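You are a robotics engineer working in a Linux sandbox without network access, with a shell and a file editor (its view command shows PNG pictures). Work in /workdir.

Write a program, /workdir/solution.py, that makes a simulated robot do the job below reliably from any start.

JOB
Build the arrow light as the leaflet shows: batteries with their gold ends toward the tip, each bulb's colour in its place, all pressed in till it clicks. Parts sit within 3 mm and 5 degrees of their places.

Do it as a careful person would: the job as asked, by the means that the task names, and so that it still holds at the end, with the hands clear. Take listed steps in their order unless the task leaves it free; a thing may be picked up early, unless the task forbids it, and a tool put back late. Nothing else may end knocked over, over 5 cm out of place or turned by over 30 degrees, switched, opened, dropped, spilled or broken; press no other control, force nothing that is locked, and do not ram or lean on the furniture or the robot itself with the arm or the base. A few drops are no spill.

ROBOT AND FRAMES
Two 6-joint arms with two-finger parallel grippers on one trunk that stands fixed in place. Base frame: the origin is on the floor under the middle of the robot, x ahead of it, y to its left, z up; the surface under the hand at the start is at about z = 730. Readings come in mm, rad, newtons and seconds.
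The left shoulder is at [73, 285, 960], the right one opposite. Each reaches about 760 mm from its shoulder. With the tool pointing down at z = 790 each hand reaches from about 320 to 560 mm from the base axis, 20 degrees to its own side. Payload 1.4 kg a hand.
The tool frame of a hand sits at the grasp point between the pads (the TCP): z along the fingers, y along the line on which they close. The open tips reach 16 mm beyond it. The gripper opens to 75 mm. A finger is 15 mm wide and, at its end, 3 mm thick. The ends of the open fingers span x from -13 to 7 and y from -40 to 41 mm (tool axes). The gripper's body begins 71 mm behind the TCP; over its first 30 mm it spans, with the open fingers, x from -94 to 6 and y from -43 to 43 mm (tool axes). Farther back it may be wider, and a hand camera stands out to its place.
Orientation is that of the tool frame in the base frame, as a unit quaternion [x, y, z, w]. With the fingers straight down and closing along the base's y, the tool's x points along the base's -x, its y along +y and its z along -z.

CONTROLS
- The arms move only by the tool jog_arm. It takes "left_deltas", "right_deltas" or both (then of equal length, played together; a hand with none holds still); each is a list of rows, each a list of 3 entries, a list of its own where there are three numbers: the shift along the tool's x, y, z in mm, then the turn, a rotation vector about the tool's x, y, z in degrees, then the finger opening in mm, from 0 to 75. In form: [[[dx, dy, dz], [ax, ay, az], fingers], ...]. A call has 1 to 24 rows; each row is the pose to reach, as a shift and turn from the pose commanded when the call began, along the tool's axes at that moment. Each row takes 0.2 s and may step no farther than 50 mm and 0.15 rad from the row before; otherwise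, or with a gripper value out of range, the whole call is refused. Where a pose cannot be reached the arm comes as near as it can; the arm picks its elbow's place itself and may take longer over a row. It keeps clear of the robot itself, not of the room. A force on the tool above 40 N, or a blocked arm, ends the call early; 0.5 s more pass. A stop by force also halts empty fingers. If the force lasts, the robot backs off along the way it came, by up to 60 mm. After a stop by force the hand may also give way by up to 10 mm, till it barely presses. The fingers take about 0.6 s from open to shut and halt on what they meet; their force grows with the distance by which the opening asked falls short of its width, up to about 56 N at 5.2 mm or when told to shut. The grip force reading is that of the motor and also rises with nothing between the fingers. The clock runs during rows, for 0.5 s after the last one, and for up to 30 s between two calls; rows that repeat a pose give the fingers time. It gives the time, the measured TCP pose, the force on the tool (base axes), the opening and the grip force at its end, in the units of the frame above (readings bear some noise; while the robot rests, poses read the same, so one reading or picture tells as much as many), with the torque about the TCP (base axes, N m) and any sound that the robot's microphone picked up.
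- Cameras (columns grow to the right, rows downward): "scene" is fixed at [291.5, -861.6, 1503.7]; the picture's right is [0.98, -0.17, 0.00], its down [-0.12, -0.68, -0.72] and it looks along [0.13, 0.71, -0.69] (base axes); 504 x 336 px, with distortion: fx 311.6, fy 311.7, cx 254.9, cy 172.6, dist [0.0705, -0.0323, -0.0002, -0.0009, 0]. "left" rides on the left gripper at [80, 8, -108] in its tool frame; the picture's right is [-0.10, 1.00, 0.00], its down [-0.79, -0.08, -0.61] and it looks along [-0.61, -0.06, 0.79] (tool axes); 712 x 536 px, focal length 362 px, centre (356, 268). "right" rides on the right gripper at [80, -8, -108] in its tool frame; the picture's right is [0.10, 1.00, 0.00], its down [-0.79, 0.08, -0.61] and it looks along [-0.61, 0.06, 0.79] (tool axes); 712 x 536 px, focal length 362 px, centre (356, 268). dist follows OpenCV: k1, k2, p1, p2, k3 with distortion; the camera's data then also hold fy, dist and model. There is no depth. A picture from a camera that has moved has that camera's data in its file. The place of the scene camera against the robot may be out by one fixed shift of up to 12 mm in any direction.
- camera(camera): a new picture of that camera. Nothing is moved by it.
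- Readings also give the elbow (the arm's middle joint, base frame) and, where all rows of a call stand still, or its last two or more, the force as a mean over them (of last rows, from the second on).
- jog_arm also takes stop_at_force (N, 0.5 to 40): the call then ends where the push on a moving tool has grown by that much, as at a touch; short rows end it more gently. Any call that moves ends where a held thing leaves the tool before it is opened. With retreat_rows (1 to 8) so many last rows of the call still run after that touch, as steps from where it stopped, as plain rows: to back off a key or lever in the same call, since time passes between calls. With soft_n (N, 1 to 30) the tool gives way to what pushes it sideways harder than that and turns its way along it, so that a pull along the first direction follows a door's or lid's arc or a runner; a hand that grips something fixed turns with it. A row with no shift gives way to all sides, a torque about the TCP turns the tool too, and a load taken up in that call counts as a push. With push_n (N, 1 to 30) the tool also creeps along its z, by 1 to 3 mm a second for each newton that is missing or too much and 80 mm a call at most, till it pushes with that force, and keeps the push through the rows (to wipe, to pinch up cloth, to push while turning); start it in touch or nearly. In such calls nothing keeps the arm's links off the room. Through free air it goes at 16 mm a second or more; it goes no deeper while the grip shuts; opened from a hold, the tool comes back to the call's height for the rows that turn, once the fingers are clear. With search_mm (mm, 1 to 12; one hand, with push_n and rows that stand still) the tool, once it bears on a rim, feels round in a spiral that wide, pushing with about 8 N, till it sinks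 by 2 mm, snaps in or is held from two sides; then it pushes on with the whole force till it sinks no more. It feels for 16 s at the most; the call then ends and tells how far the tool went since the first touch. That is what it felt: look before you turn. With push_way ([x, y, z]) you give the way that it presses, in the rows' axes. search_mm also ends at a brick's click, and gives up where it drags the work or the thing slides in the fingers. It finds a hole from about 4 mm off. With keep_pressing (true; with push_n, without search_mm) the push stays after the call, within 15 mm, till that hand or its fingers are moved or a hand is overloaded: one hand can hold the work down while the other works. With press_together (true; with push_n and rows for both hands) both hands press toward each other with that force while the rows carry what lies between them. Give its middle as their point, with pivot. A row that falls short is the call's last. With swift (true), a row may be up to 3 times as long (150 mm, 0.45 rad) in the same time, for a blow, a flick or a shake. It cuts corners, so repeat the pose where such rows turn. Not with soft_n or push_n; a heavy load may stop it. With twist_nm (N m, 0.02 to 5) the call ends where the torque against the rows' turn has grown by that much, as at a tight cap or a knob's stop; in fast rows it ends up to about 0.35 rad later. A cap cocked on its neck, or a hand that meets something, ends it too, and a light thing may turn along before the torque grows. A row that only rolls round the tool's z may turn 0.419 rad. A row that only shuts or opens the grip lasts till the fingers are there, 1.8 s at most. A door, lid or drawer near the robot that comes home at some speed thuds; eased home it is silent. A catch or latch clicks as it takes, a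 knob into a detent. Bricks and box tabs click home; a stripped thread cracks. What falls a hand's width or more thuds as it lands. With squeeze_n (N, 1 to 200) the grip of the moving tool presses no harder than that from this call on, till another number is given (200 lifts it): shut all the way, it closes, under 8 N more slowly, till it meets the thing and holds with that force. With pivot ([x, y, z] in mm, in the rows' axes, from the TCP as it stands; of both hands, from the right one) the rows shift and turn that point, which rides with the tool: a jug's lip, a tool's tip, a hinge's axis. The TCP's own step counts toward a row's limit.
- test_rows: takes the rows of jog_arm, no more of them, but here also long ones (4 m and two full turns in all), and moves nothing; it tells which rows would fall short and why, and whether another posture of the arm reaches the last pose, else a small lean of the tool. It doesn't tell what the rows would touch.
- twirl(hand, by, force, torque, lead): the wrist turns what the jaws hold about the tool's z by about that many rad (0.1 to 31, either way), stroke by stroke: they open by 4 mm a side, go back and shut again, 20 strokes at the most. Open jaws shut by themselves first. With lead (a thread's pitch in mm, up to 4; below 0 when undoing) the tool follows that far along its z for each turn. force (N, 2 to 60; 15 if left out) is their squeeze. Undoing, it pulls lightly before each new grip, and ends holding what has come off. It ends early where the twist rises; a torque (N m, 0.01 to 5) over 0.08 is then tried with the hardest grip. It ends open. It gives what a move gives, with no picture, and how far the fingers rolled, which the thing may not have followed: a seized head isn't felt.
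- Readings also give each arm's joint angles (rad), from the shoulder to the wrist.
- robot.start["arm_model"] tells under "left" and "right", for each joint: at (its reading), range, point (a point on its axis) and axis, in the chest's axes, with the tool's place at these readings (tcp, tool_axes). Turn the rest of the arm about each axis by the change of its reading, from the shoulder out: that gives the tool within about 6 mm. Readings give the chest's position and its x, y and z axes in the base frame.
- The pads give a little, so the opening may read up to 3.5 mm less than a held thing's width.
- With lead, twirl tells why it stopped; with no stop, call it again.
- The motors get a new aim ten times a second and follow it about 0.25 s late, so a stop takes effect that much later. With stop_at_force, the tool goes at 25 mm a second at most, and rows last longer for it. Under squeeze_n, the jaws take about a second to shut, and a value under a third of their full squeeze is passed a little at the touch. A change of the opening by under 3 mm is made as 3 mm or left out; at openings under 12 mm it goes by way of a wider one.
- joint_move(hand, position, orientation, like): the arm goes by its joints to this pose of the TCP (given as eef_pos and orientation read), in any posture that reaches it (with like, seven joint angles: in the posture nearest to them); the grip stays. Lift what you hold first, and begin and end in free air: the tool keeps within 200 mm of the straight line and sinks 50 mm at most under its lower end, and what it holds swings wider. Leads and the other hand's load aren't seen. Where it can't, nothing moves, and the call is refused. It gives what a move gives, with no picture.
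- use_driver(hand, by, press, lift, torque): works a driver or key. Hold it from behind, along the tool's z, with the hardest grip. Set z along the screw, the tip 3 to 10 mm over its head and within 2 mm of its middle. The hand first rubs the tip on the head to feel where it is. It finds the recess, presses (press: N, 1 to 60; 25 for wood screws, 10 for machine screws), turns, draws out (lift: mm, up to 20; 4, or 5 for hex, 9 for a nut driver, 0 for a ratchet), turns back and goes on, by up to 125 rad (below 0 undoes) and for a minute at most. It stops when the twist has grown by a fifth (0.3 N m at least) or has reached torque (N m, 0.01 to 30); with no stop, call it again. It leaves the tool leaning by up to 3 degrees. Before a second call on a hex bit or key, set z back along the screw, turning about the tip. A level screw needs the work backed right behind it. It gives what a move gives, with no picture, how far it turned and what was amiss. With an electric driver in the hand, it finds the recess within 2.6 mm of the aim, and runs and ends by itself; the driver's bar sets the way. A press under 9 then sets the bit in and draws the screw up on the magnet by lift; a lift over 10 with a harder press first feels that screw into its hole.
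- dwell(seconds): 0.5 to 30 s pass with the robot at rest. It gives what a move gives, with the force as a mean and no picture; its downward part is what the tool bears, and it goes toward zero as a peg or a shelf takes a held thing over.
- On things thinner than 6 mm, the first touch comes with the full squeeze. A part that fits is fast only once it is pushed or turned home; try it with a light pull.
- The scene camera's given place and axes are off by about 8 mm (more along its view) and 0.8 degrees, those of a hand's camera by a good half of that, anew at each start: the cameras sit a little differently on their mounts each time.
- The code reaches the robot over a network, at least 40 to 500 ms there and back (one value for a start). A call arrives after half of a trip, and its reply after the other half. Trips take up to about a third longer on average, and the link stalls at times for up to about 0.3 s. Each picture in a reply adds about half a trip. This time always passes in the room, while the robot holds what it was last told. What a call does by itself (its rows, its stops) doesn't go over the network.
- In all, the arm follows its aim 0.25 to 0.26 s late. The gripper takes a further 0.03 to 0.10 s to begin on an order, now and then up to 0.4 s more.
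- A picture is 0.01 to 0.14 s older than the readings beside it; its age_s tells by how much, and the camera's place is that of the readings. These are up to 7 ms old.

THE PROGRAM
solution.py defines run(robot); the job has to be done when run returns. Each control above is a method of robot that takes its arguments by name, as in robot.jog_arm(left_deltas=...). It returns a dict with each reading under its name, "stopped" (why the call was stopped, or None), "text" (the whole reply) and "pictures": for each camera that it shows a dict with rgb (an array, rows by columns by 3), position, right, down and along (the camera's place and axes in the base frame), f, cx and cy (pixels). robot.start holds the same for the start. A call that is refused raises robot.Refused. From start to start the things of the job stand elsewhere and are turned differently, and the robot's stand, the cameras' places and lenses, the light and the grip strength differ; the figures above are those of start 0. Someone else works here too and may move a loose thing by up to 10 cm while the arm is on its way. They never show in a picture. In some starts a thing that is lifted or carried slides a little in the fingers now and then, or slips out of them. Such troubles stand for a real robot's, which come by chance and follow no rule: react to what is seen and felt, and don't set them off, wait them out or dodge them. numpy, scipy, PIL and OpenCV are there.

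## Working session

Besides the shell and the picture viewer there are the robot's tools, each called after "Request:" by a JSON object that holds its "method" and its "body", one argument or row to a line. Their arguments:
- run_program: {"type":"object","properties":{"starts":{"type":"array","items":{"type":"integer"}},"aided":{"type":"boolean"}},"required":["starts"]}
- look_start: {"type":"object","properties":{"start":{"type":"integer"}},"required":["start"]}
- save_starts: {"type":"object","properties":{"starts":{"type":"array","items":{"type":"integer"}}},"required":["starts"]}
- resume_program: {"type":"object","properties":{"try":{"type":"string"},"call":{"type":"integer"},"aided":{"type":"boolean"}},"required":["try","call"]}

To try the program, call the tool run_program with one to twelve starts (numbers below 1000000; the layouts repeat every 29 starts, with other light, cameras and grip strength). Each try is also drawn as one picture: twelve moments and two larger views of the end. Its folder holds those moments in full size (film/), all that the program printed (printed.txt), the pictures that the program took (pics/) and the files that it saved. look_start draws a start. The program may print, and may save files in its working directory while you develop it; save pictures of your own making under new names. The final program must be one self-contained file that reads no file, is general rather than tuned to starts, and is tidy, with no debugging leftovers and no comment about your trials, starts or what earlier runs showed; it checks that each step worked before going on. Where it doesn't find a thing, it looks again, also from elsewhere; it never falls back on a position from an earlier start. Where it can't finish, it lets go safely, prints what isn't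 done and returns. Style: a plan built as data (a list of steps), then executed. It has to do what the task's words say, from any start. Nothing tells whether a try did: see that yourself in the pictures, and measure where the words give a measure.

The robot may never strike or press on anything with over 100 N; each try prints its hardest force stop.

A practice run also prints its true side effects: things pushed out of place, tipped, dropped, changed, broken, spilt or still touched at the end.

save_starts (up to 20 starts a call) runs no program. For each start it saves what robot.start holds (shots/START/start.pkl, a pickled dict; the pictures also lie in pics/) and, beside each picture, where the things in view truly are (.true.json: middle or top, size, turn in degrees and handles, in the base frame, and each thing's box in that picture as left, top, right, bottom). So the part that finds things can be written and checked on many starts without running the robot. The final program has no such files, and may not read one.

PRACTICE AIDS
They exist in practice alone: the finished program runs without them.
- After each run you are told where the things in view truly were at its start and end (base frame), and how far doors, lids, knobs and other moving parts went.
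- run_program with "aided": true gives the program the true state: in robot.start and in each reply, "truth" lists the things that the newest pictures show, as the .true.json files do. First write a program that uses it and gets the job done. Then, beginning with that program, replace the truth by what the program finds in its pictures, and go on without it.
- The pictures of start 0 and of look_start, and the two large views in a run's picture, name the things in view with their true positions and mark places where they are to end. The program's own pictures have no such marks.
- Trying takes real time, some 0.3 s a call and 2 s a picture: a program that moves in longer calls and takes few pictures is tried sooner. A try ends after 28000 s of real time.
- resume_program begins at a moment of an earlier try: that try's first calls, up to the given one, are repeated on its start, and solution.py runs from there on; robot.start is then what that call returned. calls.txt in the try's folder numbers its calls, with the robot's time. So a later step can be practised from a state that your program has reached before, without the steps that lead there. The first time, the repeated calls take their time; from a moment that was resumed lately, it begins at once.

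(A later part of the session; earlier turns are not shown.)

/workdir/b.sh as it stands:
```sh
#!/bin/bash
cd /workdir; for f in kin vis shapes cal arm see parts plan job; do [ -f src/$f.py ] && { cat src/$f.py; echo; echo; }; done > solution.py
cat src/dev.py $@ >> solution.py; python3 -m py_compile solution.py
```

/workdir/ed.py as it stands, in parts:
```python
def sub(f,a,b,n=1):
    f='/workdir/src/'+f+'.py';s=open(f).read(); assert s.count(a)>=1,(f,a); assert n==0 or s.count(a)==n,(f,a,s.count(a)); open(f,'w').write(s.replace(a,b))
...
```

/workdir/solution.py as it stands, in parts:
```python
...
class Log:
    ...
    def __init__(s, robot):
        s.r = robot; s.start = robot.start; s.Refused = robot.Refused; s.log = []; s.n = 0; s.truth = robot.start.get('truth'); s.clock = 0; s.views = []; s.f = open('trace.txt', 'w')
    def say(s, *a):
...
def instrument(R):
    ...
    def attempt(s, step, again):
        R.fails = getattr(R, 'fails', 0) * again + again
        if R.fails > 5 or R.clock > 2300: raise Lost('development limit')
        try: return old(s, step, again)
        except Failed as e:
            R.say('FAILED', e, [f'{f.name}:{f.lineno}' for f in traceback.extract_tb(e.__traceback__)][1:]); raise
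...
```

```bash
cd /workdir && cat ed.py && python3 - <<'E'
exec(open('ed.py').read())
sub('dev', "s.views = []; s.f =", "s.views = []; s.fails = 0; s.f =")
sub('dev', "getattr(R, 'fails', 0)", "R.fails")
E
./b.sh; grep -n "fails" solution.py | cut -c1-150; python3 -m pyflakes solution.py 2>&1 | head; cat src/plan.py
```

```text
def sub(f,a,b,n=1):
    f='/workdir/src/'+f+'.py';s=open(f).read(); assert s.count(a)>=1,(f,a); assert n==0 or s.count(a)==n,(f,a,s.count(a)); open(f,'w').write(s.replace(a,b))
def cut(f,a,b,new):
    f='/workdir/src/'+f+'.py';s=open(f).read(); assert s.count(a)==1,(f,a,s.count(a)); i=s.index(a); j=s.index(b,i+1); open(f,'w').write(s[:i]+new+s[j:])
2380:        s.r = robot; s.start = robot.start; s.Refused = robot.Refused; s.log = []; s.n = 0; s.truth = robot.start.get('truth'); s.clock = 0; s.vi
2463:        R.fails = R.fails * again + again
2464:        if R.fails > 5 or R.clock > 2300: raise Lost('development limit')
python3.13: No module named pyflakes
# ---------------------------------------------------------------- planning grasps and places

def box_faces(low, high, step):
    axes = [np.linspace(a, b, int((b - a) / step) + 2) for a, b in zip(low, high)]
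    P = np.stack(np.meshgrid(*axes), -1).reshape(-1, 3)
    return P[((P == low) | (P == high)).any(1)]


def finger_points():
    """Points on one finger, whose inner face is at y = 0."""
    ridge, thick = np.array(FINGER_RIDGE)[::-1], np.array(FINGER_THICK + [(26, -50), (30, -62)])[::-1]
    points = []
    for z in (15.5, 13, 10, 6, 2, -3, -8, -14, -21, -28, -35, -42, -49, -60):
        back, outer = np.interp(z, ridge[:, 1], ridge[:, 0]), np.interp(z, thick[:, 1], thick[:, 0])
        step = 4.5 if z > -10 else 9
        points += itertools.product(np.linspace(back, 6.3, int((6.3 - back) / step) + 2), np.linspace(0, outer, int(outer / 12) + 2), [z])
    return np.array(points)


FINGER_RIDGE = [(-4.5, 15.5), (-11, 10), (-31, -6), (-56, -28), (-78, -42), (-96, -49)]
FINGER = finger_points()
FINGER_CORNERS = FINGER[ConvexHull(FINGER).vertices]
PALM = np.vstack([box_faces((-97, -52, -96), (10, 52, -68), 15), box_faces((-20, -68, -96), (10, 68, -62), 15), HAND[HAND[:, 2] < -60],
                  combinations([78], (-8, 8), [-98]).T, combinations((91, 104), (-24, -8, 8, 24), [-112]).T, combinations([-97, 10], (-52, 0, 52), [-130]).T])


def fingers(points, opening):
    points = points + [0, opening / 2, 0]
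    return np.vstack([points, points * [1, -1, 1]])


def hand_points(opening):
    return np.vstack([fingers(FINGER, opening), PALM])


def lowest(tools, opening):
    """The height of the hand's lowest point."""
    points = np.vstack([fingers(FINGER_CORNERS, opening), HAND[HAND[:, 2] < -60]])
    return (tools[..., 2, :3] @ points.T).min(-1) + tools[..., 2, 3]


class Ground:
    """The heights of things that lie on the table, given as (blocks, pose)."""

    CELL, CORNER, MARGINS = 1.5, np.array([60., -900.]), (0, 1.5, 3, 4.5, 6, 9, 15)

    def __init__(self, things):
        heights = np.full((600, 1200), TABLE, np.float32)
        blocks = [apply(T, block) for blocks, T in things for block in blocks]
        for X in sorted(blocks, key=lambda X: X[:, 2].max()):
            cells = np.round((X[:, :2] - self.CORNER)[:, ::-1] / self.CELL * 8).astype(np.int32)
            cv2.fillConvexPoly(heights, cv2.convexHull(cells), float(X[:, 2].max()), shift=3)
        sizes = [2 * round(margin / self.CELL) + 1 for margin in self.MARGINS]
        self.layers = np.array([cv2.dilate(heights, cv2.getStructuringElement(cv2.MORPH_ELLIPSE, (n, n))) for n in sizes])

    def heights(self, X):
        """For each margin, the greatest height within it of each point."""
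        i = np.clip(np.round((np.asarray(X)[..., :2] - self.CORNER) / self.CELL).astype(int), 0, [599, 1199])
        return self.layers[:, i[..., 0], i[..., 1]]

    def room(self, X):
        """How far the points may stray sideways and still be above everything; -1 if they are not."""
        free = (X[:, 2] > self.heights(X) + 1).all(1).sum()
        return self.MARGINS[free - 1] if free else -1


LEANS = (-36, -33, -28, -20, -10, -5, 0, 5, 10, 20, 28, 34, 39, 43, 47, 51)
Hold = namedtuple('Hold', 'point closing width opening pads skews rolls cost leans flips', defaults=((0,), (0,), 0, LEANS, (0, 180)))
Hold.__doc__ = """A way to hold a thing. point and closing are in its own frame; a thing that is round about its z
and held across has no closing. pads tell where between the fingers the point may lie, best first."""
Grasp = namedtuple('Grasp', 'hold tool cost')
PAD_MIDDLE = -2.


def pads(*depths, x=PAD_MIDDLE):
    return [(x, 0, depth) for depth in depths]


def either_way(*angles):
    return [0] + [s * angle for angle in angles for s in (-1, 1)]


HOLDS = {
    'case': [Hold((-14.5, v, 26), (0, 1, 0), 31.5, 41, pads(2, 5)) for v in (39.25, -39.25)],
    'face': [Hold((u, v, 13), (0, 1, 0), 3, 16, pads(10), cost=abs(u + 10) / 15) for u in (-10, 5, -30, -55) for v in (53.5, -53.5)],
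    'battery': [Hold((0, 0, 0), None, 14, opening, pads(9.5, 11, 12.5), either_way(10), either_way(8), cost) for opening, cost in ((27, 0), (21, 4))],
    'plaque': [Hold((u, 0, 0), (0, 1, 0), 28, 42, pads(10, 12, 14), either_way(8), either_way(8), abs(u) / 12) for u in either_way(18, 36)],
    'knob': [Hold((0, 0, 0), None, 21, 34, pads(9, 11, 7) + pads(11, x=1.5))],
    **{kind: [Hold((0, 0, 0), None, 25.7, opening, pads(6, 8, 10), either_way(15, 30), either_way(10, 20), cost) for opening, cost in ((38, 0), (32, 4))]
       for kind in COLOUR_CHANNEL}}
SPARE_BULB_HOLDS = [
    *(Hold((0, 0, 0), None, 25.7, opening, pads(9, 11.5), range(-90, 90, 15), either_way(10, 20, 28, 35, 40, 45), cost) for opening, cost in ((38, 2), (33, 6))),
    Hold((0, 0, -9), UP, 47, 62, pads(8, 10, 12), cost=6),
    Hold((0, 0, -23), None, 11.2, 25, pads(11, 13, x=3), either_way(10, 20, 30), either_way(8, 16), 7, LEANS[-6:], (0,))]
SPARE_HOLDS = {  # only good for moving a part out of a corner, or in from afar
    'battery': [Hold((0, 0, u), None, 14, opening, pads(11, 12.5) + pads(11, 13, x=3), either_way(10, 20), either_way(8, 16, 24), abs(u) / 5 + cost)
                for opening, cost in ((27, 2), (21, 6)) for u in either_way(15)] + [Hold((0, 0, 0), UP, 50, 64, pads(8, 10, 12) + pads(12, x=3), cost=4)],
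    'plaque': [Hold((u, 0, 0), (0, 1, 0), 28, 38, pads(12, 14, x=3), either_way(8, 16), either_way(8), 3 + abs(u) / 12) for u in either_way(20, 40)],
    'knob': [Hold((0, 0, 0), None, 21, 30, pads(11, 13, x=1.5), either_way(12), either_way(10, 20), 4)],
    **{kind: SPARE_BULB_HOLDS for kind in COLOUR_CHANNEL}}


def grasps(holds, P):
    """For each hold on a thing at P: the hold, the tool's poses and their costs."""
    for hold in holds:
        standing = hold.closing is None and abs(P[2, 2]) > .8
        if (hold.closing is UP or hold.point[2] < -20) and abs(P[2, 2]) > .5:
            continue
        y = np.array([0., 1, 0]) if standing else unit(np.cross(UP, P[:3, 2])) if hold.closing is None else P[:3, :3] @ hold.closing
        x = unit(np.cross(y, UP))
        flip, skew, lean, roll, pad = combinations(range(0, 360, 15) if standing else hold.flips, (0,) if standing else hold.skews,
                                                   hold.leans, (0,) if standing else hold.rolls, range(len(hold.pads)))
        points = np.array(hold.pads)[pad.astype(int)]
        tools = pinned(np.c_[x, y, np.cross(x, y)] @ down(flip + skew, lean, roll), points, apply(P, hold.point))
        crooked = (skew / max(15, skew.max() / 1.5)) ** 2 + (roll / max(9, roll.max() / 3)) ** 2 + (lean / 32) ** 2
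        yield hold, tools, hold.cost + crooked + np.linalg.norm(points - hold.pads[0], axis=1) / 2


def backed(tool, distance):
    """The tool's pose drawn back as steeply as it can be without the fingers moving sideways."""
    return pose(tool[:3, :3], tool[:3, 3] + distance * unit(UP - tool[:3, 1] * tool[2, 1]))


def pinched(kind, hold, G):
    """The thing's pose in the tool, G, once the pads have centred it and turned it flat to themselves."""
    y, axis = np.array([0., 1, 0]), G[:3, 2]
    closing = unit(y - axis * axis[1]) if hold.closing is None else G[:3, :3] @ hold.closing
    R = G[:3, :3] if kind in GLOBES and hold.closing is None else onto(closing * np.sign(closing[1]), y) @ G[:3, :3]
    return pinned(R, hold.point, apply(G, hold.point) * [1, 0, 1])


def strain(arm, tools, rise=30):
    """A cost for the joints' nearness to their limits at and above the poses; infinite out of reach."""
    margin = np.minimum(arm.margin(tools), arm.margin(raised(tools, rise)))
    return np.where((margin > .09) & in_room(tools), 3 * np.clip(1 - margin / .4, 0, 1) ** 2, np.inf)


def feasible(arm, ground, tools, cost, opening, rise=30, least=1.5, width=None):
    """The poses that the arm reaches with room for its hand, as (cost, pose), about the cheapest first.

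    Given the width to which the fingers will close, they need room for that too, and one may rest on the table till then."""
    dip = np.maximum(0, TABLE + 1.01 - lowest(tools, opening))
    clear = dip == 0 if width is None else lowest(tools, width) > TABLE
    cost, points = np.where(clear, cost + dip + strain(arm, tools, rise), np.inf), hand_points(opening)
    for i in np.argsort(cost)[:np.isfinite(cost).sum()]:
        tool = raised(tools[i], dip[i])
        room = ground.room(apply(tool, points))
        if room >= least:
            closing = 15 if width is None else ground.room(apply(tool, fingers(FINGER, width + 5)))
            if closing >= 0:
                yield cost[i] + 6 / max(room, 1) + 3 / max(closing, 1) - .2, tools[i]


def shunned(tools, tried):
    """A cost for being turned much like the poses that were tried in vain."""
    return sum(8 * np.exp(((tools[:, :3, :3] * T[:3, :3]).sum((1, 2)) - 3) / .15) for T in tried)


def cheapest(options, among=25):
    """The cheapest of the first few options, which begin with their cost; None if there are none."""
    return min(itertools.islice(options, among), key=lambda option: option[0], default=None)


def placings(kind, P, G):
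    """The tool's poses, with their costs, that put a thing held as G at P or as good as."""
    spins = np.arange(0, 360, 6) if kind in ROUND else np.zeros(1)
    tools = P @ pose(rz(spins)) @ inv(G)
    return tools, 12 * tools[:, 2, 1] ** 2 + 4 * (1 + tools[:, 2, 2])


def grounded(tools, kind, G, opening):
    """The tool's poses at the height at which the part held as G, or else the opening hand, just meets the table."""
    part = apply(tools @ G, np.vstack(SHAPES[kind].blocks))[..., 2].min(-1)
    return raised(tools, (TABLE - np.minimum(part, lowest(tools, opening) - 1.1))[..., None])


def layings(kind, G, opening):
    """The tool's best poses, with their costs, for laying a part held as G down along x at the origin.

    A knob that cannot be stood upright is laid on its side."""
    lean, roll = combinations(range(-40, 41, 4), range(-24, 25, 4))
    axes = down(0, lean, roll) @ G[:3, :3]
    slope = np.degrees(np.arcsin(np.clip(axes[:, 2, 2], -1, 1)))
    tilt = np.abs(slope - np.degrees(np.arcsin(LYING[kind][2, 2])))
    tilt = np.minimum(tilt, 38 + np.abs(slope)) if kind == 'knob' else tilt
    along = axes[:, :, 0 if LYING[kind][2, 2] > .9 else 2]
    tools = grounded(pinned(down(-heading(along.T), lean, roll), G[:3, 3], TABLE * UP), kind, G, opening)
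    cost = tilt / 3 + (lean / 32) ** 2 + (roll / 14) ** 2 + np.abs((tools @ G)[:, 2, 3] - TABLE - LYING[kind][2, 3]) / 2
    best = np.argsort(cost)[:16]
    return raised(tools[best], -TABLE), cost[best] - cost.min()


def misfit(kind, G):
    """A cost for putting a part in when it is held as G; infinite where it cannot go in."""
    x, y, z = -G[..., 0, 2], -G[..., 1, 2], -G[..., 2, 2]
    slant = np.degrees(np.arctan2(x, z))
    if kind == 'battery':
        return np.where((np.abs(y) < .1) & (np.abs(z) < .22) & (np.abs(G[..., 0, 3] - PAD_MIDDLE) < 6), 0, np.inf)
    if kind in COLOUR_CHANNEL:
        return np.where((np.abs(y) < .2) & (slant > 22) & (slant < 48), np.maximum(slant - 36, 0) / 4, np.inf)
    return np.where((np.abs(y) < .2) & (np.abs(slant) < (50 if kind == 'knob' else 30)), 0, np.inf)


def toppling(kind, G):
    """A cost for how far from upright a knob that is held as G would have to be put down."""
    return np.maximum(0, np.degrees(np.arccos(np.clip(-G[..., 2, 2], -1, 1))) - 35) / 4 * (kind == 'knob')


def followed(grasp, before, part):
    """The grasp's tool pose, shifted and swung as the part has been since it was at before."""
    axis = 2 if part.kind in ROUND else 0
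    swing = heading(part.T[:2, axis]) - heading(before[:2, axis]) if abs(before[2, axis]) < .8 else 0
    point = apply(inv(grasp.tool) @ before, grasp.hold.point)
    return pinned(rz(swing) @ grasp.tool[:3, :3], point, apply(part.T, grasp.hold.point))


def carry_ways(P, Q, height):
    """Both ways round for a large flat thing from P to Q at that height; it turns where nothing is near."""
    first, last = heading(P[:2, 0]), heading(Q[:2, 0])
    short = (last - first + 180) % 360 - 180
    for swing in (short, short - 360 * np.sign(short)):
        a, b = ([np.clip(T[0, 3], 345, 520) if abs(swing) > 8 else T[0, 3], T[1, 3]] for T in (P, Q))
        keys = np.array([[*P[:2, 3], 0], [*a, 0], [*b, swing], [*Q[:2, 3], swing]])
        run = np.r_[0, np.cumsum(np.linalg.norm(np.diff(keys, axis=0) * [1, 1, 4], axis=1) + 1e-6)]
        x, y, yaw = (np.interp(np.linspace(0, run[-1], int(run[-1] / 22) + 2), run, key) for key in keys.T)
        yield pose(rz(first + yaw), np.c_[x, y, np.full(len(x), height)])


def reaches_along(arm, tools):
    """Whether the arm can follow the poses without a jump."""
    return arm.margin(tools).min() > .07 and np.abs(np.diff(arm.joints(tools), axis=0)).max() < .6
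```

Request:
{"method": "run_program", "body": {
  "starts": [0,1,3,6,7,10,13,17,19,20,21,23],
  "aided": true
}}

```text
start 0: the program ran to its end; ended at 2154 s after 966 calls; force stops 0; side effects: none; picture: runs/033_start0/film.png
truly, at the start (base frame, mm): arrow light case middle [418.0, -65.0, 754.0], turned -168.0 degrees; teal arrow face middle [526.0, 248.0, 760.0], turned -87.0 degrees; white party plaque middle [588.0, -533.0, 746.0], turned 26.0 degrees; black switch knob middle [432.0, 371.0, 749.0], turned -87.0 degrees; blue and gold battery middle [611.0, -339.0, 746.0], turned -54.0 degrees; blue and gold battery middle [383.0, -378.0, 742.0], turned -156.0 degrees; red push-in bulb middle [502.0, -550.0, 743.0], turned -61.0 degrees; yellow push-in bulb middle [435.0, -253.0, 752.0], turned -40.0 degrees; blue push-in bulb middle [371.0, -494.0, 741.0], turned 141.0 degrees; red push-in bulb middle [344.0, -481.0, 741.0], turned 77.0 degrees; yellow push-in bulb middle [379.0, -301.0, 741.0], turned -150.0 degrees; blue push-in bulb middle [604.0, -397.0, 750.0], turned -24.0 degrees; red push-in bulb middle [580.0, -155.0, 741.0], turned 61.0 degrees; yellow push-in bulb middle [503.0, -250.0, 750.0], turned 63.0 degrees; blue push-in bulb middle [513.0, -441.0, 750.0], turned 43.0 degrees; arrow face board middle [526.0, 250.0, 740.0], turned -87.0 degrees
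truly, at the end (base frame, mm): arrow light case middle [418.0, -65.0, 754.0], turned -168.0 degrees; teal arrow face middle [417.0, -65.0, 773.0], turned -168.0 degrees; white party plaque middle [480.0, -52.0, 775.0], turned -168.0 degrees; black switch knob middle [367.0, -76.0, 778.0], turned -142.0 degrees; red push-in bulb middle [523.0, -8.0, 781.0], turned -117.0 degrees; yellow push-in bulb middle [488.0, -83.0, 781.0], turned -123.0 degrees; blue push-in bulb middle [537.0, -73.0, 781.0], turned -98.0 degrees; red push-in bulb middle [358.0, -25.0, 781.0], turned -143.0 degrees; yellow push-in bulb middle [474.0, -19.0, 781.0], turned -73.0 degrees; blue push-in bulb middle [425.0, -30.0, 781.0], turned 119.0 degrees; red push-in bulb middle [439.0, -94.0, 781.0], turned 139.0 degrees; yellow push-in bulb middle [315.0, -88.0, 781.0], turned -50.0 degrees; blue push-in bulb middle [381.0, -127.0, 781.0], turned 127.0 degrees; yellow birthday t-shirt middle [300.0, 519.0, 758.0], its own corners (two of the hem, then the upper outer ends) [[237.0, 537.0, 732.0], [266.0, 450.0, 732.0], [296.0, 423.0, 731.0], [256.0, 601.0, 731.0]], the middle of its top edge [400.0, 498.0, 732.0], 20% lying open; bulb board middle [509.0, -395.0, 741.0], turned -90.0 degrees; arrow face board middle [526.0, 250.0, 740.0], turned -87.0 degrees
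battery at the tail: the fingers did not get down round the battery
battery at the tail: the battery cannot go in as it is held
blue bulb at the neck: the blue does not go in
clicked 13 clock 2154.2 cpu 137

start 1: the program ran to its end; ended at 1610 s after 803 calls; force stops 1, the hardest at 40 N; side effects: none; picture: runs/033_start1/film.png
truly, at the start (base frame, mm): arrow light case middle [501.0, -14.0, 754.0], turned -90.0 degrees; teal arrow face middle [517.0, 299.0, 760.0], turned -94.0 degrees; white party plaque middle [464.0, -501.0, 746.0], turned -86.0 degrees; black switch knob middle [438.0, 431.0, 749.0], turned -94.0 degrees; blue and gold battery middle [473.0, -218.0, 746.0], turned -56.0 degrees; blue and gold battery middle [538.0, -392.0, 746.0], turned -161.0 degrees; red push-in bulb middle [620.0, -474.0, 750.0], turned -77.0 degrees; yellow push-in bulb middle [343.0, -487.0, 741.0], turned -25.0 degrees; blue push-in bulb middle [637.0, -412.0, 741.0], turned -49.0 degrees; red push-in bulb middle [480.0, -334.0, 762.0], turned -88.0 degrees; yellow push-in bulb middle [393.0, -426.0, 743.0], turned -148.0 degrees; blue push-in bulb middle [597.0, -322.0, 750.0], turned 112.0 degrees; red push-in bulb middle [478.0, -279.0, 762.0], turned -88.0 degrees; yellow push-in bulb middle [526.0, -443.0, 750.0], turned -85.0 degrees; blue push-in bulb middle [596.0, -254.0, 750.0], turned -99.0 degrees; bulb board middle [509.0, -360.0, 741.0], turned -88.0 degrees
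truly, at the end (base frame, mm): arrow light case middle [365.0, -1.0, 754.0], turned -48.0 degrees; teal arrow face middle [366.0, -1.0, 773.0], turned -48.0 degrees; white party plaque middle [323.0, 47.0, 775.0], turned -49.0 degrees; black switch knob middle [400.0, -40.0, 778.0], turned -161.0 degrees; red push-in bulb middle [360.0, -72.0, 781.0], turned 174.0 degrees; yellow push-in bulb middle [436.0, -79.0, 781.0], turned 88.0 degrees; blue push-in bulb middle [314.0, 107.0, 781.0], turned -99.0 degrees; red push-in bulb middle [380.0, 32.0, 781.0], turned 31.0 degrees; yellow push-in bulb middle [347.0, 69.0, 781.0], turned -149.0 degrees; blue push-in bulb middle [331.0, -12.0, 781.0], turned -132.0 degrees; red push-in bulb middle [265.0, 63.0, 781.0], turned 54.0 degrees; yellow push-in bulb middle [298.0, 25.0, 781.0], turned -107.0 degrees; blue push-in bulb middle [437.0, -3.0, 781.0], turned 145.0 degrees; yellow birthday t-shirt middle [300.0, 569.0, 758.0], its own corners (two of the hem, then the upper outer ends) [[237.0, 587.0, 732.0], [266.0, 500.0, 732.0], [296.0, 473.0, 731.0], [256.0, 651.0, 731.0]], the middle of its top edge [400.0, 548.0, 732.0], 20% lying open; bulb board middle [509.0, -360.0, 741.0], turned -88.0 degrees; arrow face board middle [517.0, 301.0, 740.0], turned -94.0 degrees
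battery in the middle: the battery cannot go in as it is held
clicked 13 clock 1610.3 cpu 104

start 3: the program ran to its end; ended at 1503 s after 873 calls; force stops 0; side effects: none; picture: runs/033_start3/film.png
truly, at the start (base frame, mm): arrow light case middle [509.0, 31.0, 754.0], turned -22.0 degrees; teal arrow face middle [538.0, 354.0, 760.0], turned -95.0 degrees; white party plaque middle [661.0, -368.0, 746.0], turned -179.0 degrees; black switch knob middle [462.0, 489.0, 749.0], turned -95.0 degrees; blue and gold battery middle [527.0, -165.0, 746.0], turned -3.0 degrees; blue and gold battery middle [629.0, -217.0, 746.0], turned 42.0 degrees; red push-in bulb middle [662.0, -420.0, 750.0], turned -81.0 degrees; yellow push-in bulb middle [387.0, -276.0, 741.0], turned 34.0 degrees; blue push-in bulb middle [532.0, -378.0, 762.0], turned -90.0 degrees; red push-in bulb middle [632.0, -310.0, 750.0], turned 116.0 degrees; yellow push-in bulb middle [653.0, -163.0, 750.0], turned -165.0 degrees; blue push-in bulb middle [428.0, -431.0, 741.0], turned -149.0 degrees; red push-in bulb middle [425.0, -165.0, 741.0], turned 114.0 degrees; yellow push-in bulb middle [550.0, -523.0, 741.0], turned 153.0 degrees; blue push-in bulb middle [412.0, -359.0, 741.0], turned 173.0 degrees; arrow face board middle [538.0, 356.0, 740.0], turned -95.0 degrees
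truly, at the end (base frame, mm): arrow light case middle [368.0, 4.0, 754.0], turned -36.0 degrees; teal arrow face middle [367.0, 4.0, 773.0], turned -36.0 degrees; black switch knob middle [410.0, -27.0, 778.0], turned -158.0 degrees; yellow push-in bulb middle [335.0, 69.0, 781.0], turned -36.0 degrees; blue push-in bulb middle [439.0, 17.0, 781.0], turned -126.0 degrees; red push-in bulb middle [256.0, 45.0, 781.0], turned -113.0 degrees; blue push-in bulb middle [337.0, -14.0, 781.0], turned -126.0 degrees; red push-in bulb middle [376.0, 39.0, 781.0], turned -133.0 degrees; yellow push-in bulb middle [453.0, -58.0, 781.0], turned -111.0 degrees; blue push-in bulb middle [295.0, 98.0, 781.0], turned 24.0 degrees; yellow birthday t-shirt middle [350.0, 619.0, 758.0], its own corners (two of the hem, then the upper outer ends) [[287.0, 637.0, 732.0], [316.0, 550.0, 732.0], [346.0, 523.0, 731.0], [306.0, 701.0, 731.0]], the middle of its top edge [450.0, 598.0, 732.0], 20% lying open; arrow face board middle [538.0, 356.0, 740.0], turned -95.0 degrees; bulb board middle [560.0, -295.0, 741.0], turned -90.0 degrees
clicked 13 clock 1502.7 cpu 110

start 6: the program ran to its end; ended at 1706 s after 861 calls; force stops 0; side effects: none; picture: runs/033_start6/film.png
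truly, at the start (base frame, mm): arrow light case middle [462.0, -81.0, 754.0], turned -10.0 degrees; teal arrow face middle [486.0, 252.0, 760.0], turned -99.0 degrees; white party plaque middle [540.0, -480.0, 746.0], turned -90.0 degrees; black switch knob middle [420.0, 392.0, 749.0], turned -99.0 degrees; blue and gold battery middle [617.0, -356.0, 746.0], turned -170.0 degrees; blue and gold battery middle [560.0, -271.0, 746.0], turned 135.0 degrees; red push-in bulb middle [608.0, -289.0, 750.0], turned -168.0 degrees; yellow push-in bulb middle [471.0, -539.0, 750.0], turned -139.0 degrees; blue push-in bulb middle [415.0, -581.0, 741.0], turned -74.0 degrees; red push-in bulb middle [420.0, -212.0, 743.0], turned 35.0 degrees; yellow push-in bulb middle [599.0, -417.0, 750.0], turned -2.0 degrees; blue push-in bulb middle [334.0, -384.0, 741.0], turned 21.0 degrees; red push-in bulb middle [710.0, -457.0, 741.0], turned 72.0 degrees; yellow push-in bulb middle [359.0, -454.0, 741.0], turned 178.0 degrees; blue push-in bulb middle [581.0, -483.0, 750.0], turned 110.0 degrees; arrow face board middle [487.0, 255.0, 740.0], turned -99.0 degrees
truly, at the end (base frame, mm): arrow light case middle [368.0, -4.0, 754.0], turned -36.0 degrees; teal arrow face middle [367.0, -4.0, 773.0], turned -36.0 degrees; white party plaque middle [315.0, 34.0, 775.0], turned -36.0 degrees; black switch knob middle [410.0, -35.0, 778.0], turned -132.0 degrees; red push-in bulb middle [255.0, 36.0, 781.0], turned -82.0 degrees; yellow push-in bulb middle [453.0, -66.0, 781.0], turned -170.0 degrees; blue push-in bulb middle [438.0, 9.0, 781.0], turned -20.0 degrees; red push-in bulb middle [375.0, 31.0, 781.0], turned -8.0 degrees; yellow push-in bulb middle [296.0, 7.0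, 781.0], turned -159.0 degrees; blue push-in bulb middle [337.0, -22.0, 781.0], turned -32.0 degrees; red push-in bulb middle [378.0, -75.0, 781.0], turned -54.0 degrees; yellow push-in bulb middle [334.0, 60.0, 781.0], turned 62.0 degrees; blue push-in bulb middle [294.0, 89.0, 781.0], turned -89.0 degrees; yellow birthday t-shirt middle [300.0, 519.0, 758.0], its own corners (two of the hem, then the upper outer ends) [[237.0, 537.0, 732.0], [266.0, 450.0, 732.0], [296.0, 423.0, 731.0], [256.0, 601.0, 731.0]], the middle of its top edge [400.0, 498.0, 732.0], 20% lying open; bulb board middle [509.0, -395.0, 741.0], turned -90.0 degrees; arrow face board middle [487.0, 255.0, 740.0], turned -99.0 degrees
battery in the middle: the battery cannot go in as it is held
clicked 13 clock 1705.8 cpu 101

start 7: the program ran to its end; ended at 129 s after 67 calls; force stops 0; side effects: none; picture: runs/033_start7/film.png
truly, at the start (base frame, mm): arrow light case middle [500.0, 180.0, 754.0], turned -90.0 degrees; teal arrow face middle [490.0, 493.0, 760.0], turned -86.0 degrees; white party plaque middle [543.0, -231.0, 746.0], turned -89.0 degrees; black switch knob middle [393.0, 614.0, 749.0], turned -86.0 degrees; blue and gold battery middle [665.0, -86.0, 737.0], turned 43.0 degrees; blue and gold battery middle [571.0, 20.0, 737.0], turned 177.0 degrees; red push-in bulb middle [424.0, -334.0, 741.0], turned -81.0 degrees; yellow push-in bulb middle [472.0, 35.0, 741.0], turned 71.0 degrees; blue push-in bulb middle [485.0, -229.0, 762.0], turned -89.0 degrees; red push-in bulb middle [484.0, -119.0, 762.0], turned -89.0 degrees; yellow push-in bulb middle [593.0, -113.0, 750.0], turned -155.0 degrees; blue push-in bulb middle [399.0, -111.0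, 750.0], turned 118.0 degrees; red push-in bulb middle [591.0, -209.0, 750.0], turned -61.0 degrees; yellow push-in bulb middle [387.0, -40.0, 743.0], turned -129.0 degrees; blue push-in bulb middle [585.0, -271.0, 750.0], turned 151.0 degrees; bulb board middle [512.0, -146.0, 741.0], turned -89.0 degrees
truly, at the end (base frame, mm): arrow light case middle [500.0, 180.0, 754.0], turned -90.0 degrees; teal arrow face middle [490.0, 493.0, 760.0], turned -86.0 degrees; white party plaque middle [543.0, -231.0, 746.0], turned -89.0 degrees; black switch knob middle [393.0, 614.0, 749.0], turned -86.0 degrees; blue and gold battery middle [665.0, -86.0, 737.0], turned 43.0 degrees; blue and gold battery middle [571.0, 20.0, 737.0], turned 177.0 degrees; red push-in bulb middle [424.0, -334.0, 741.0], turned -81.0 degrees; yellow push-in bulb middle [472.0, 35.0, 741.0], turned 71.0 degrees; red push-in bulb middle [484.0, -119.0, 762.0], turned -89.0 degrees; yellow push-in bulb middle [593.0, -113.0, 750.0], turned -155.0 degrees; blue push-in bulb middle [398.0, -111.0, 750.0], turned 119.0 degrees; red push-in bulb middle [591.0, -209.0, 750.0], turned -61.0 degrees; yellow push-in bulb middle [387.0, -40.0, 743.0], turned -129.0 degrees; blue push-in bulb middle [585.0, -271.0, 750.0], turned 151.0 degrees; arrow face board middle [489.0, 495.0, 740.0], turned -86.0 degrees; yellow birthday t-shirt middle [300.0, 769.0, 758.0], its own corners (two of the hem, then the upper outer ends) [[237.0, 787.0, 732.0], [266.0, 700.0, 732.0], [296.0, 673.0, 731.0], [256.0, 851.0, 731.0]], the middle of its top edge [400.0, 748.0, 732.0], 20% lying open
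case: no room for the case
case: no room for the case
case: no room for the case
case: no room for the case
case: no room for the case
case: no room for the case
case: development limit
GAVE UP case
clicked 0 clock 128.9 cpu 35

start 10: the program ran to its end; ended at 1595 s after 899 calls; force stops 0; side effects: none; picture: runs/033_start10/film.png
truly, at the start (base frame, mm): arrow light case middle [556.0, -63.0, 754.0], turned -91.0 degrees; teal arrow face middle [533.0, 246.0, 760.0], turned -90.0 degrees; white party plaque middle [652.0, -395.0, 746.0], turned -109.0 degrees; black switch knob middle [523.0, 419.0, 740.0], turned 88.0 degrees; blue and gold battery middle [563.0, -404.0, 746.0], turned -179.0 degrees; blue and gold battery middle [433.0, -493.0, 737.0], turned 72.0 degrees; red push-in bulb middle [565.0, -472.0, 750.0], turned -127.0 degrees; yellow push-in bulb middle [553.0, -526.0, 750.0], turned 176.0 degrees; blue push-in bulb middle [639.0, -501.0, 750.0], turned -110.0 degrees; red push-in bulb middle [532.0, -368.0, 762.0], turned -90.0 degrees; yellow push-in bulb middle [419.0, -248.0, 741.0], turned 179.0 degrees; blue push-in bulb middle [480.0, -340.0, 762.0], turned -90.0 degrees; red push-in bulb middle [515.0, -272.0, 750.0], turned 19.0 degrees; yellow push-in bulb middle [633.0, -577.0, 741.0], turned -62.0 degrees; blue push-in bulb middle [648.0, -250.0, 750.0], turned -10.0 degrees; bulb board middle [560.0, -395.0, 741.0], turned -90.0 degrees
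truly, at the end (base frame, mm): arrow light case middle [368.0, 18.0, 754.0], turned -48.0 degrees; teal arrow face middle [367.0, 18.0, 773.0], turned -48.0 degrees; white party plaque middle [324.0, 66.0, 775.0], turned -48.0 degrees; black switch knob middle [403.0, -21.0, 778.0], turned 89.0 degrees; red push-in bulb middle [267.0, 81.0, 781.0], turned -59.0 degrees; yellow push-in bulb middle [349.0, 88.0, 781.0], turned 171.0 degrees; blue push-in bulb middle [333.0, 7.0, 781.0], turned -162.0 degrees; red push-in bulb middle [382.0, 51.0, 781.0], turned 33.0 degrees; yellow push-in bulb middle [300.0, 44.0, 781.0], turned -66.0 degrees; blue push-in bulb middle [316.0, 125.0, 781.0], turned 24.0 degrees; red push-in bulb middle [362.0, -53.0, 781.0], turned -100.0 degrees; yellow push-in bulb middle [438.0, -60.0, 781.0], turned -33.0 degrees; blue push-in bulb middle [717.0, -181.0, 741.0], turned -178.0 degrees; yellow birthday t-shirt middle [350.0, 519.0, 758.0], its own corners (two of the hem, then the upper outer ends) [[287.0, 537.0, 732.0], [316.0, 450.0, 732.0], [346.0, 423.0, 731.0], [306.0, 601.0, 731.0]], the middle of its top edge [450.0, 498.0, 732.0], 20% lying open; bulb board middle [561.0, -395.0, 741.0], turned -90.0 degrees; arrow face board middle [533.0, 249.0, 740.0], turned -90.0 degrees
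case: stopped in row 6 (right hand): the held thing left the tool; the commanded pose is now the measured one
blue bulb on the wing: the blue is not where it was
blue bulb on the wing: the blue is not where it was
blue bulb on the wing: the blue is not where it was
blue bulb on the wing: the blue is not where it was
blue bulb on the wing: the blue is not where it was
blue bulb on the wing: the blue is not where it was
blue bulb on the wing: development limit
GAVE UP blue bulb on the wing
clicked 12 clock 1595.0 cpu 139

start 13: the program ran to its end; ended at 1419 s after 718 calls; force stops 0; side effects: none; picture: runs/033_start13/film.png
truly, at the start (base frame, mm): arrow light case middle [433.0, -44.0, 754.0], turned 15.0 degrees; teal arrow face middle [518.0, 259.0, 760.0], turned -88.0 degrees; white party plaque middle [518.0, -551.0, 745.0], turned 87.0 degrees; blue and gold battery middle [603.0, -290.0, 746.0], turned 119.0 degrees; blue and gold battery middle [385.0, -555.0, 737.0], turned -14.0 degrees; red push-in bulb middle [430.0, -505.0, 762.0], turned -90.0 degrees; yellow push-in bulb middle [430.0, -285.0, 762.0], turned -90.0 degrees; blue push-in bulb middle [593.0, -471.0, 750.0], turned -10.0 degrees; red push-in bulb middle [695.0, -357.0, 741.0], turned -164.0 degrees; yellow push-in bulb middle [582.0, -365.0, 750.0], turned -32.0 degrees; blue push-in bulb middle [367.0, -368.0, 741.0], turned 154.0 degrees; red push-in bulb middle [482.0, -313.0, 762.0], turned -90.0 degrees; yellow push-in bulb middle [442.0, -576.0, 741.0], turned -61.0 degrees; blue push-in bulb middle [430.0, -450.0, 762.0], turned -90.0 degrees; bulb board middle [510.0, -395.0, 741.0], turned -90.0 degrees; arrow face board middle [518.0,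 262.0, 740.0], turned -88.0 degrees
truly, at the end (base frame, mm): arrow light case middle [374.0, -1.0, 754.0], turned -36.0 degrees; teal arrow face middle [375.0, -1.0, 773.0], turned -36.0 degrees; white party plaque middle [323.0, 37.0, 775.0], turned -36.0 degrees; black switch knob middle [416.0, -32.0, 778.0], turned 169.0 degrees; red push-in bulb middle [262.0, 40.0, 781.0], turned -12.0 degrees; yellow push-in bulb middle [303.0, 11.0, 781.0], turned -101.0 degrees; blue push-in bulb middle [343.0, -19.0, 781.0], turned -106.0 degrees; red push-in bulb middle [382.0, 34.0, 781.0], turned -123.0 degrees; yellow push-in bulb middle [342.0, 64.0, 781.0], turned -66.0 degrees; blue push-in bulb middle [445.0, 12.0, 781.0], turned -48.0 degrees; red push-in bulb middle [383.0, -72.0, 781.0], turned -21.0 degrees; yellow push-in bulb middle [459.0, -63.0, 781.0], turned -87.0 degrees; blue push-in bulb middle [301.0, 93.0, 781.0], turned -47.0 degrees; yellow birthday t-shirt middle [300.0, 519.0, 758.0], its own corners (two of the hem, then the upper outer ends) [[237.0, 537.0, 732.0], [266.0, 450.0, 732.0], [296.0, 423.0, 731.0], [256.0, 601.0, 731.0]], the middle of its top edge [400.0, 498.0, 732.0], 20% lying open; bulb board middle [512.0, -397.0, 741.0], turned -90.0 degrees; arrow face board middle [517.0, 262.0, 740.0], turned -88.0 degrees
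clicked 13 clock 1419.0 cpu 104

start 17: the program ran to its end; ended at 1608 s after 925 calls; force stops 0; side effects: none; picture: runs/033_start17/film.png
truly, at the start (base frame, mm): arrow light case middle [415.0, 78.0, 754.0], turned -5.0 degrees; teal arrow face middle [482.0, 382.0, 760.0], turned -99.0 degrees; white party plaque middle [396.0, -403.0, 744.0], turned -92.0 degrees; black switch knob middle [415.0, 521.0, 749.0], turned -99.0 degrees; blue and gold battery middle [515.0, -150.0, 746.0], turned -92.0 degrees; blue and gold battery middle [389.0, -140.0, 743.0], turned -163.0 degrees; red push-in bulb middle [447.0, -403.0, 743.0], turned -133.0 degrees; yellow push-in bulb middle [565.0, -462.0, 741.0], turned 53.0 degrees; blue push-in bulb middle [598.0, -151.0, 750.0], turned -143.0 degrees; red push-in bulb middle [481.0, -220.0, 762.0], turned -91.0 degrees; yellow push-in bulb middle [597.0, -237.0, 752.0], turned -157.0 degrees; blue push-in bulb middle [632.0, -365.0, 745.0], turned 1.0 degrees; red push-in bulb middle [558.0, -284.0, 751.0], turned 149.0 degrees; yellow push-in bulb middle [324.0, -195.0, 741.0], turned -22.0 degrees; blue push-in bulb middle [371.0, -288.0, 741.0], turned -153.0 degrees; arrow face board middle [483.0, 384.0, 740.0], turned -99.0 degrees
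truly, at the end (base frame, mm): arrow light case middle [369.0, 19.0, 754.0], turned -36.0 degrees; teal arrow face middle [370.0, 18.0, 773.0], turned -36.0 degrees; white party plaque middle [318.0, 56.0, 775.0], turned -36.0 degrees; black switch knob middle [411.0, -12.0, 778.0], turned -106.0 degrees; red push-in bulb middle [377.0, 54.0, 781.0], turned -104.0 degrees; yellow push-in bulb middle [454.0, -44.0, 781.0], turned 30.0 degrees; blue push-in bulb middle [296.0, 113.0, 781.0], turned -92.0 degrees; red push-in bulb middle [257.0, 59.0, 781.0], turned -95.0 degrees; yellow push-in bulb middle [336.0, 83.0, 781.0], turned -153.0 degrees; blue push-in bulb middle [338.0, 0.0, 781.0], turned 53.0 degrees; red push-in bulb middle [378.0, -53.0, 781.0], turned 71.0 degrees; yellow push-in bulb middle [297.0, 30.0, 781.0], turned -149.0 degrees; blue push-in bulb middle [440.0, 31.0, 781.0], turned -124.0 degrees; yellow birthday t-shirt middle [300.0, 669.0, 758.0], its own corners (two of the hem, then the upper outer ends) [[237.0, 687.0, 732.0], [266.0, 600.0, 732.0], [296.0, 573.0, 731.0], [256.0, 751.0, 731.0]], the middle of its top edge [400.0, 648.0, 732.0], 20% lying open; arrow face board middle [483.0, 384.0, 740.0], turned -99.0 degrees; bulb board middle [509.0, -248.0, 741.0], turned -91.0 degrees
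battery at the tail: the battery at the tail does not click
battery in the middle: the battery does not go in
plaque: the plaque cannot go in as it is held
clicked 13 clock 1608.0 cpu 123

start 19: the program ran to its end; ended at 1666 s after 958 calls; force stops 0; side effects: none; picture: runs/033_start19/film.png
truly, at the start (base frame, mm): arrow light case middle [458.0, -17.0, 754.0], turned -176.0 degrees; teal arrow face middle [478.0, 302.0, 760.0], turned -89.0 degrees; white party plaque middle [594.0, -500.0, 744.0], turned -147.0 degrees; black switch knob middle [389.0, 429.0, 749.0], turned -89.0 degrees; blue and gold battery middle [540.0, -245.0, 750.0], turned -90.0 degrees; blue and gold battery middle [367.0, -260.0, 737.0], turned -94.0 degrees; red push-in bulb middle [605.0, -263.0, 750.0], turned -151.0 degrees; yellow push-in bulb middle [380.0, -405.0, 741.0], turned -177.0 degrees; blue push-in bulb middle [619.0, -364.0, 750.0], turned -6.0 degrees; yellow push-in bulb middle [513.0, -416.0, 750.0], turned 99.0 degrees; blue push-in bulb middle [368.0, -165.0, 741.0], turned -28.0 degrees; red push-in bulb middle [482.0, -263.0, 762.0], turned -90.0 degrees; yellow push-in bulb middle [510.0, -476.0, 750.0], turned -101.0 degrees; blue push-in bulb middle [508.0, -554.0, 741.0], turned -135.0 degrees; arrow face board middle [478.0, 305.0, 740.0], turned -89.0 degrees; bulb board middle [510.0, -345.0, 741.0], turned -90.0 degrees
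truly, at the end (base frame, mm): arrow light case middle [414.0, -41.0, 754.0], turned 133.0 degrees; teal arrow face middle [414.0, -41.0, 773.0], turned 133.0 degrees; white party plaque middle [458.0, -89.0, 775.0], turned 133.0 degrees; black switch knob middle [378.0, -2.0, 778.0], turned -82.0 degrees; red push-in bulb middle [516.0, -102.0, 781.0], turned -150.0 degrees; yellow push-in bulb middle [342.0, 36.0, 781.0], turned 150.0 degrees; blue push-in bulb middle [448.0, -29.0, 781.0], turned -128.0 degrees; red push-in bulb middle [400.0, -74.0, 781.0], turned -133.0 degrees; yellow push-in bulb middle [434.0, -111.0, 781.0], turned -144.0 degrees; blue push-in bulb middle [342.0, -40.0, 781.0], turned -145.0 degrees; red push-in bulb middle [418.0, 31.0, 781.0], turned -73.0 degrees; yellow push-in bulb middle [482.0, -66.0, 781.0], turned -137.0 degrees; blue push-in bulb middle [468.0, -147.0, 781.0], turned 109.0 degrees; yellow birthday t-shirt middle [300.0, 569.0, 758.0], its own corners (two of the hem, then the upper outer ends) [[237.0, 587.0, 732.0], [266.0, 500.0, 732.0], [296.0, 473.0, 731.0], [256.0, 651.0, 731.0]], the middle of its top edge [400.0, 548.0, 732.0], 20% lying open; bulb board middle [510.0, -345.0, 741.0], turned -90.0 degrees; arrow face board middle [478.0, 305.0, 740.0], turned -90.0 degrees
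battery in the middle: the battery is not in the fingers
plaque: the fingers did not get down round the plaque
plaque: the plaque does not go in
blue bulb at the neck: the blue does not line up
clicked 13 clock 1665.8 cpu 146

start 20: the program ran to its end; ended at 1671 s after 956 calls; force stops 0; side effects: none; picture: runs/033_start20/film.png
truly, at the start (base frame, mm): arrow light case middle [451.0, 9.0, 754.0], turned -178.0 degrees; teal arrow face middle [507.0, 360.0, 760.0], turned -88.0 degrees; white party plaque middle [600.0, -269.0, 746.0], turned -110.0 degrees; black switch knob middle [414.0, 484.0, 749.0], turned -88.0 degrees; blue and gold battery middle [609.0, -153.0, 746.0], turned -69.0 degrees; blue and gold battery middle [378.0, -335.0, 737.0], turned 86.0 degrees; red push-in bulb middle [430.0, -405.0, 762.0], turned -90.0 degrees; yellow push-in bulb middle [452.0, -101.0, 741.0], turned 47.0 degrees; blue push-in bulb middle [555.0, -375.0, 750.0], turned -10.0 degrees; red push-in bulb middle [499.0, -166.0, 750.0], turned -132.0 degrees; yellow push-in bulb middle [686.0, -441.0, 741.0], turned 148.0 degrees; blue push-in bulb middle [519.0, -437.0, 750.0], turned -117.0 degrees; red push-in bulb middle [574.0, -131.0, 743.0], turned 42.0 degrees; yellow push-in bulb middle [572.0, -449.0, 743.0], turned -132.0 degrees; blue push-in bulb middle [430.0, -350.0, 762.0], turned -90.0 degrees; bulb board middle [510.0, -295.0, 741.0], turned -90.0 degrees
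truly, at the end (base frame, mm): arrow light case middle [368.0, 18.0, 754.0], turned -36.0 degrees; teal arrow face middle [368.0, 19.0, 773.0], turned -36.0 degrees; white party plaque middle [316.0, 57.0, 775.0], turned -36.0 degrees; black switch knob middle [410.0, -13.0, 778.0], turned -160.0 degrees; yellow push-in bulb middle [296.0, 29.0, 781.0], turned 108.0 degrees; blue push-in bulb middle [439.0, 31.0, 781.0], turned 130.0 degrees; red push-in bulb middle [256.0, 59.0, 781.0], turned -103.0 degrees; blue push-in bulb middle [295.0, 112.0, 781.0], turned -115.0 degrees; red push-in bulb middle [376.0, 53.0, 781.0], turned -31.0 degrees; yellow push-in bulb middle [335.0, 83.0, 781.0], turned -96.0 degrees; blue push-in bulb middle [337.0, 0.0, 781.0], turned -100.0 degrees; yellow birthday t-shirt middle [300.0, 619.0, 758.0], its own corners (two of the hem, then the upper outer ends) [[237.0, 637.0, 732.0], [266.0, 550.0, 732.0], [296.0, 523.0, 731.0], [256.0, 701.0, 731.0]], the middle of its top edge [400.0, 598.0, 732.0], 20% lying open; arrow face board middle [507.0, 363.0, 740.0], turned -88.0 degrees; bulb board middle [510.0, -295.0, 741.0], turned -90.0 degrees
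battery in the middle: the battery in the middle does not click
battery in the middle: the battery cannot go in as it is held
clicked 13 clock 1670.9 cpu 124

start 21: the program ran to its end; ended at 1849 s after 1023 calls; force stops 0; side effects: none; picture: runs/033_start21/film.png
truly, at the start (base frame, mm): arrow light case middle [482.0, 10.0, 754.0], turned -173.0 degrees; teal arrow face middle [571.0, 313.0, 760.0], turned -86.0 degrees; white party plaque middle [590.0, -430.0, 746.0], turned -90.0 degrees; black switch knob middle [476.0, 434.0, 749.0], turned -86.0 degrees; blue and gold battery middle [642.0, -388.0, 746.0], turned 97.0 degrees; blue and gold battery middle [590.0, -340.0, 750.0], turned 97.0 degrees; red push-in bulb middle [556.0, -504.0, 743.0], turned -53.0 degrees; yellow push-in bulb middle [540.0, -204.0, 750.0], turned -29.0 degrees; blue push-in bulb middle [732.0, -430.0, 741.0], turned -139.0 degrees; red push-in bulb middle [429.0, -365.0, 741.0], turned -149.0 degrees; yellow push-in bulb middle [647.0, -296.0, 750.0], turned -14.0 degrees; blue push-in bulb middle [480.0, -290.0, 762.0], turned -90.0 degrees; red push-in bulb middle [440.0, -509.0, 741.0], turned -94.0 degrees; yellow push-in bulb middle [651.0, -129.0, 743.0], turned -164.0 degrees; blue push-in bulb middle [480.0, -400.0, 762.0], turned -90.0 degrees
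truly, at the end (base frame, mm): arrow light case middle [384.0, -98.0, 754.0], turned 179.0 degrees; teal arrow face middle [384.0, -97.0, 773.0], turned 179.0 degrees; white party plaque middle [448.0, -98.0, 775.0], turned 179.0 degrees; black switch knob middle [332.0, -97.0, 778.0], turned -179.0 degrees; yellow push-in bulb middle [449.0, -65.0, 781.0], turned -169.0 degrees; blue push-in bulb middle [399.0, -65.0, 781.0], turned 92.0 degrees; red push-in bulb middle [499.0, -66.0, 781.0], turned -57.0 degrees; yellow push-in bulb middle [448.0, -131.0, 781.0], turned -127.0 degrees; blue push-in bulb middle [498.0, -132.0, 781.0], turned -86.0 degrees; yellow birthday t-shirt middle [350.0, 569.0, 758.0], its own corners (two of the hem, then the upper outer ends) [[287.0, 587.0, 732.0], [316.0, 500.0, 732.0], [346.0, 473.0, 731.0], [306.0, 651.0, 731.0]], the middle of its top edge [450.0, 548.0, 732.0], 20% lying open; bulb board middle [559.0, -345.0, 741.0], turned -90.0 degrees; arrow face board middle [571.0, 315.0, 740.0], turned -86.0 degrees
battery at the tail: the battery at the tail does not click
clicked 13 clock 1848.5 cpu 161

start 23: the program ran to its end; ended at 1367 s after 827 calls; force stops 0; side effects: none; picture: runs/033_start23/film.png
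truly, at the start (base frame, mm): arrow light case middle [462.0, 93.0, 754.0], turned -159.0 degrees; teal arrow face middle [501.0, 430.0, 760.0], turned -79.0 degrees; white party plaque middle [540.0, -330.0, 746.0], turned -90.0 degrees; black switch knob middle [390.0, 538.0, 749.0], turned -79.0 degrees; blue and gold battery middle [506.0, -174.0, 746.0], turned -145.0 degrees; blue and gold battery middle [612.0, -379.0, 746.0], turned -179.0 degrees; red push-in bulb middle [430.0, -355.0, 762.0], turned -90.0 degrees; yellow push-in bulb middle [472.0, -117.0, 750.0], turned 43.0 degrees; blue push-in bulb middle [377.0, -200.0, 741.0], turned 131.0 degrees; red push-in bulb middle [333.0, -151.0, 741.0], turned 39.0 degrees; yellow push-in bulb middle [600.0, -249.0, 750.0], turned 95.0 degrees; blue push-in bulb middle [438.0, -438.0, 741.0], turned -44.0 degrees; red push-in bulb middle [580.0, -159.0, 750.0], turned 102.0 degrees; yellow push-in bulb middle [622.0, -58.0, 741.0], turned 21.0 degrees; blue push-in bulb middle [584.0, -321.0, 750.0], turned -180.0 degrees; arrow face board middle [501.0, 432.0, 740.0], turned -79.0 degrees
truly, at the end (base frame, mm): arrow light case middle [372.0, 19.0, 754.0], turned -36.0 degrees; teal arrow face middle [371.0, 19.0, 773.0], turned -36.0 degrees; white party plaque middle [319.0, 57.0, 775.0], turned -36.0 degrees; black switch knob middle [414.0, -12.0, 778.0], turned -164.0 degrees; red push-in bulb middle [381.0, -52.0, 781.0], turned -37.0 degrees; yellow push-in bulb middle [339.0, 84.0, 781.0], turned -153.0 degrees; blue push-in bulb middle [341.0, 1.0, 781.0], turned -137.0 degrees; red push-in bulb middle [380.0, 55.0, 781.0], turned -57.0 degrees; yellow push-in bulb middle [300.0, 31.0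, 781.0], turned -128.0 degrees; blue push-in bulb middle [442.0, 32.0, 781.0], turned -99.0 degrees; red push-in bulb middle [260.0, 60.0, 781.0], turned -112.0 degrees; yellow push-in bulb middle [457.0, -43.0, 781.0], turned 39.0 degrees; blue push-in bulb middle [299.0, 114.0, 781.0], turned -135.0 degrees; yellow birthday t-shirt middle [300.0, 669.0, 758.0], its own corners (two of the hem, then the upper outer ends) [[237.0, 687.0, 732.0], [266.0, 600.0, 732.0], [296.0, 573.0, 731.0], [256.0, 751.0, 731.0]], the middle of its top edge [400.0, 648.0, 732.0], 20% lying open; arrow face board middle [501.0, 432.0, 740.0], turned -79.0 degrees; bulb board middle [510.0, -245.0, 741.0], turned -90.0 degrees
case: stopped in row 12 (right hand): the arm was blocked; the commanded pose is now the measured one
clicked 13 clock 1366.5 cpu 111
```

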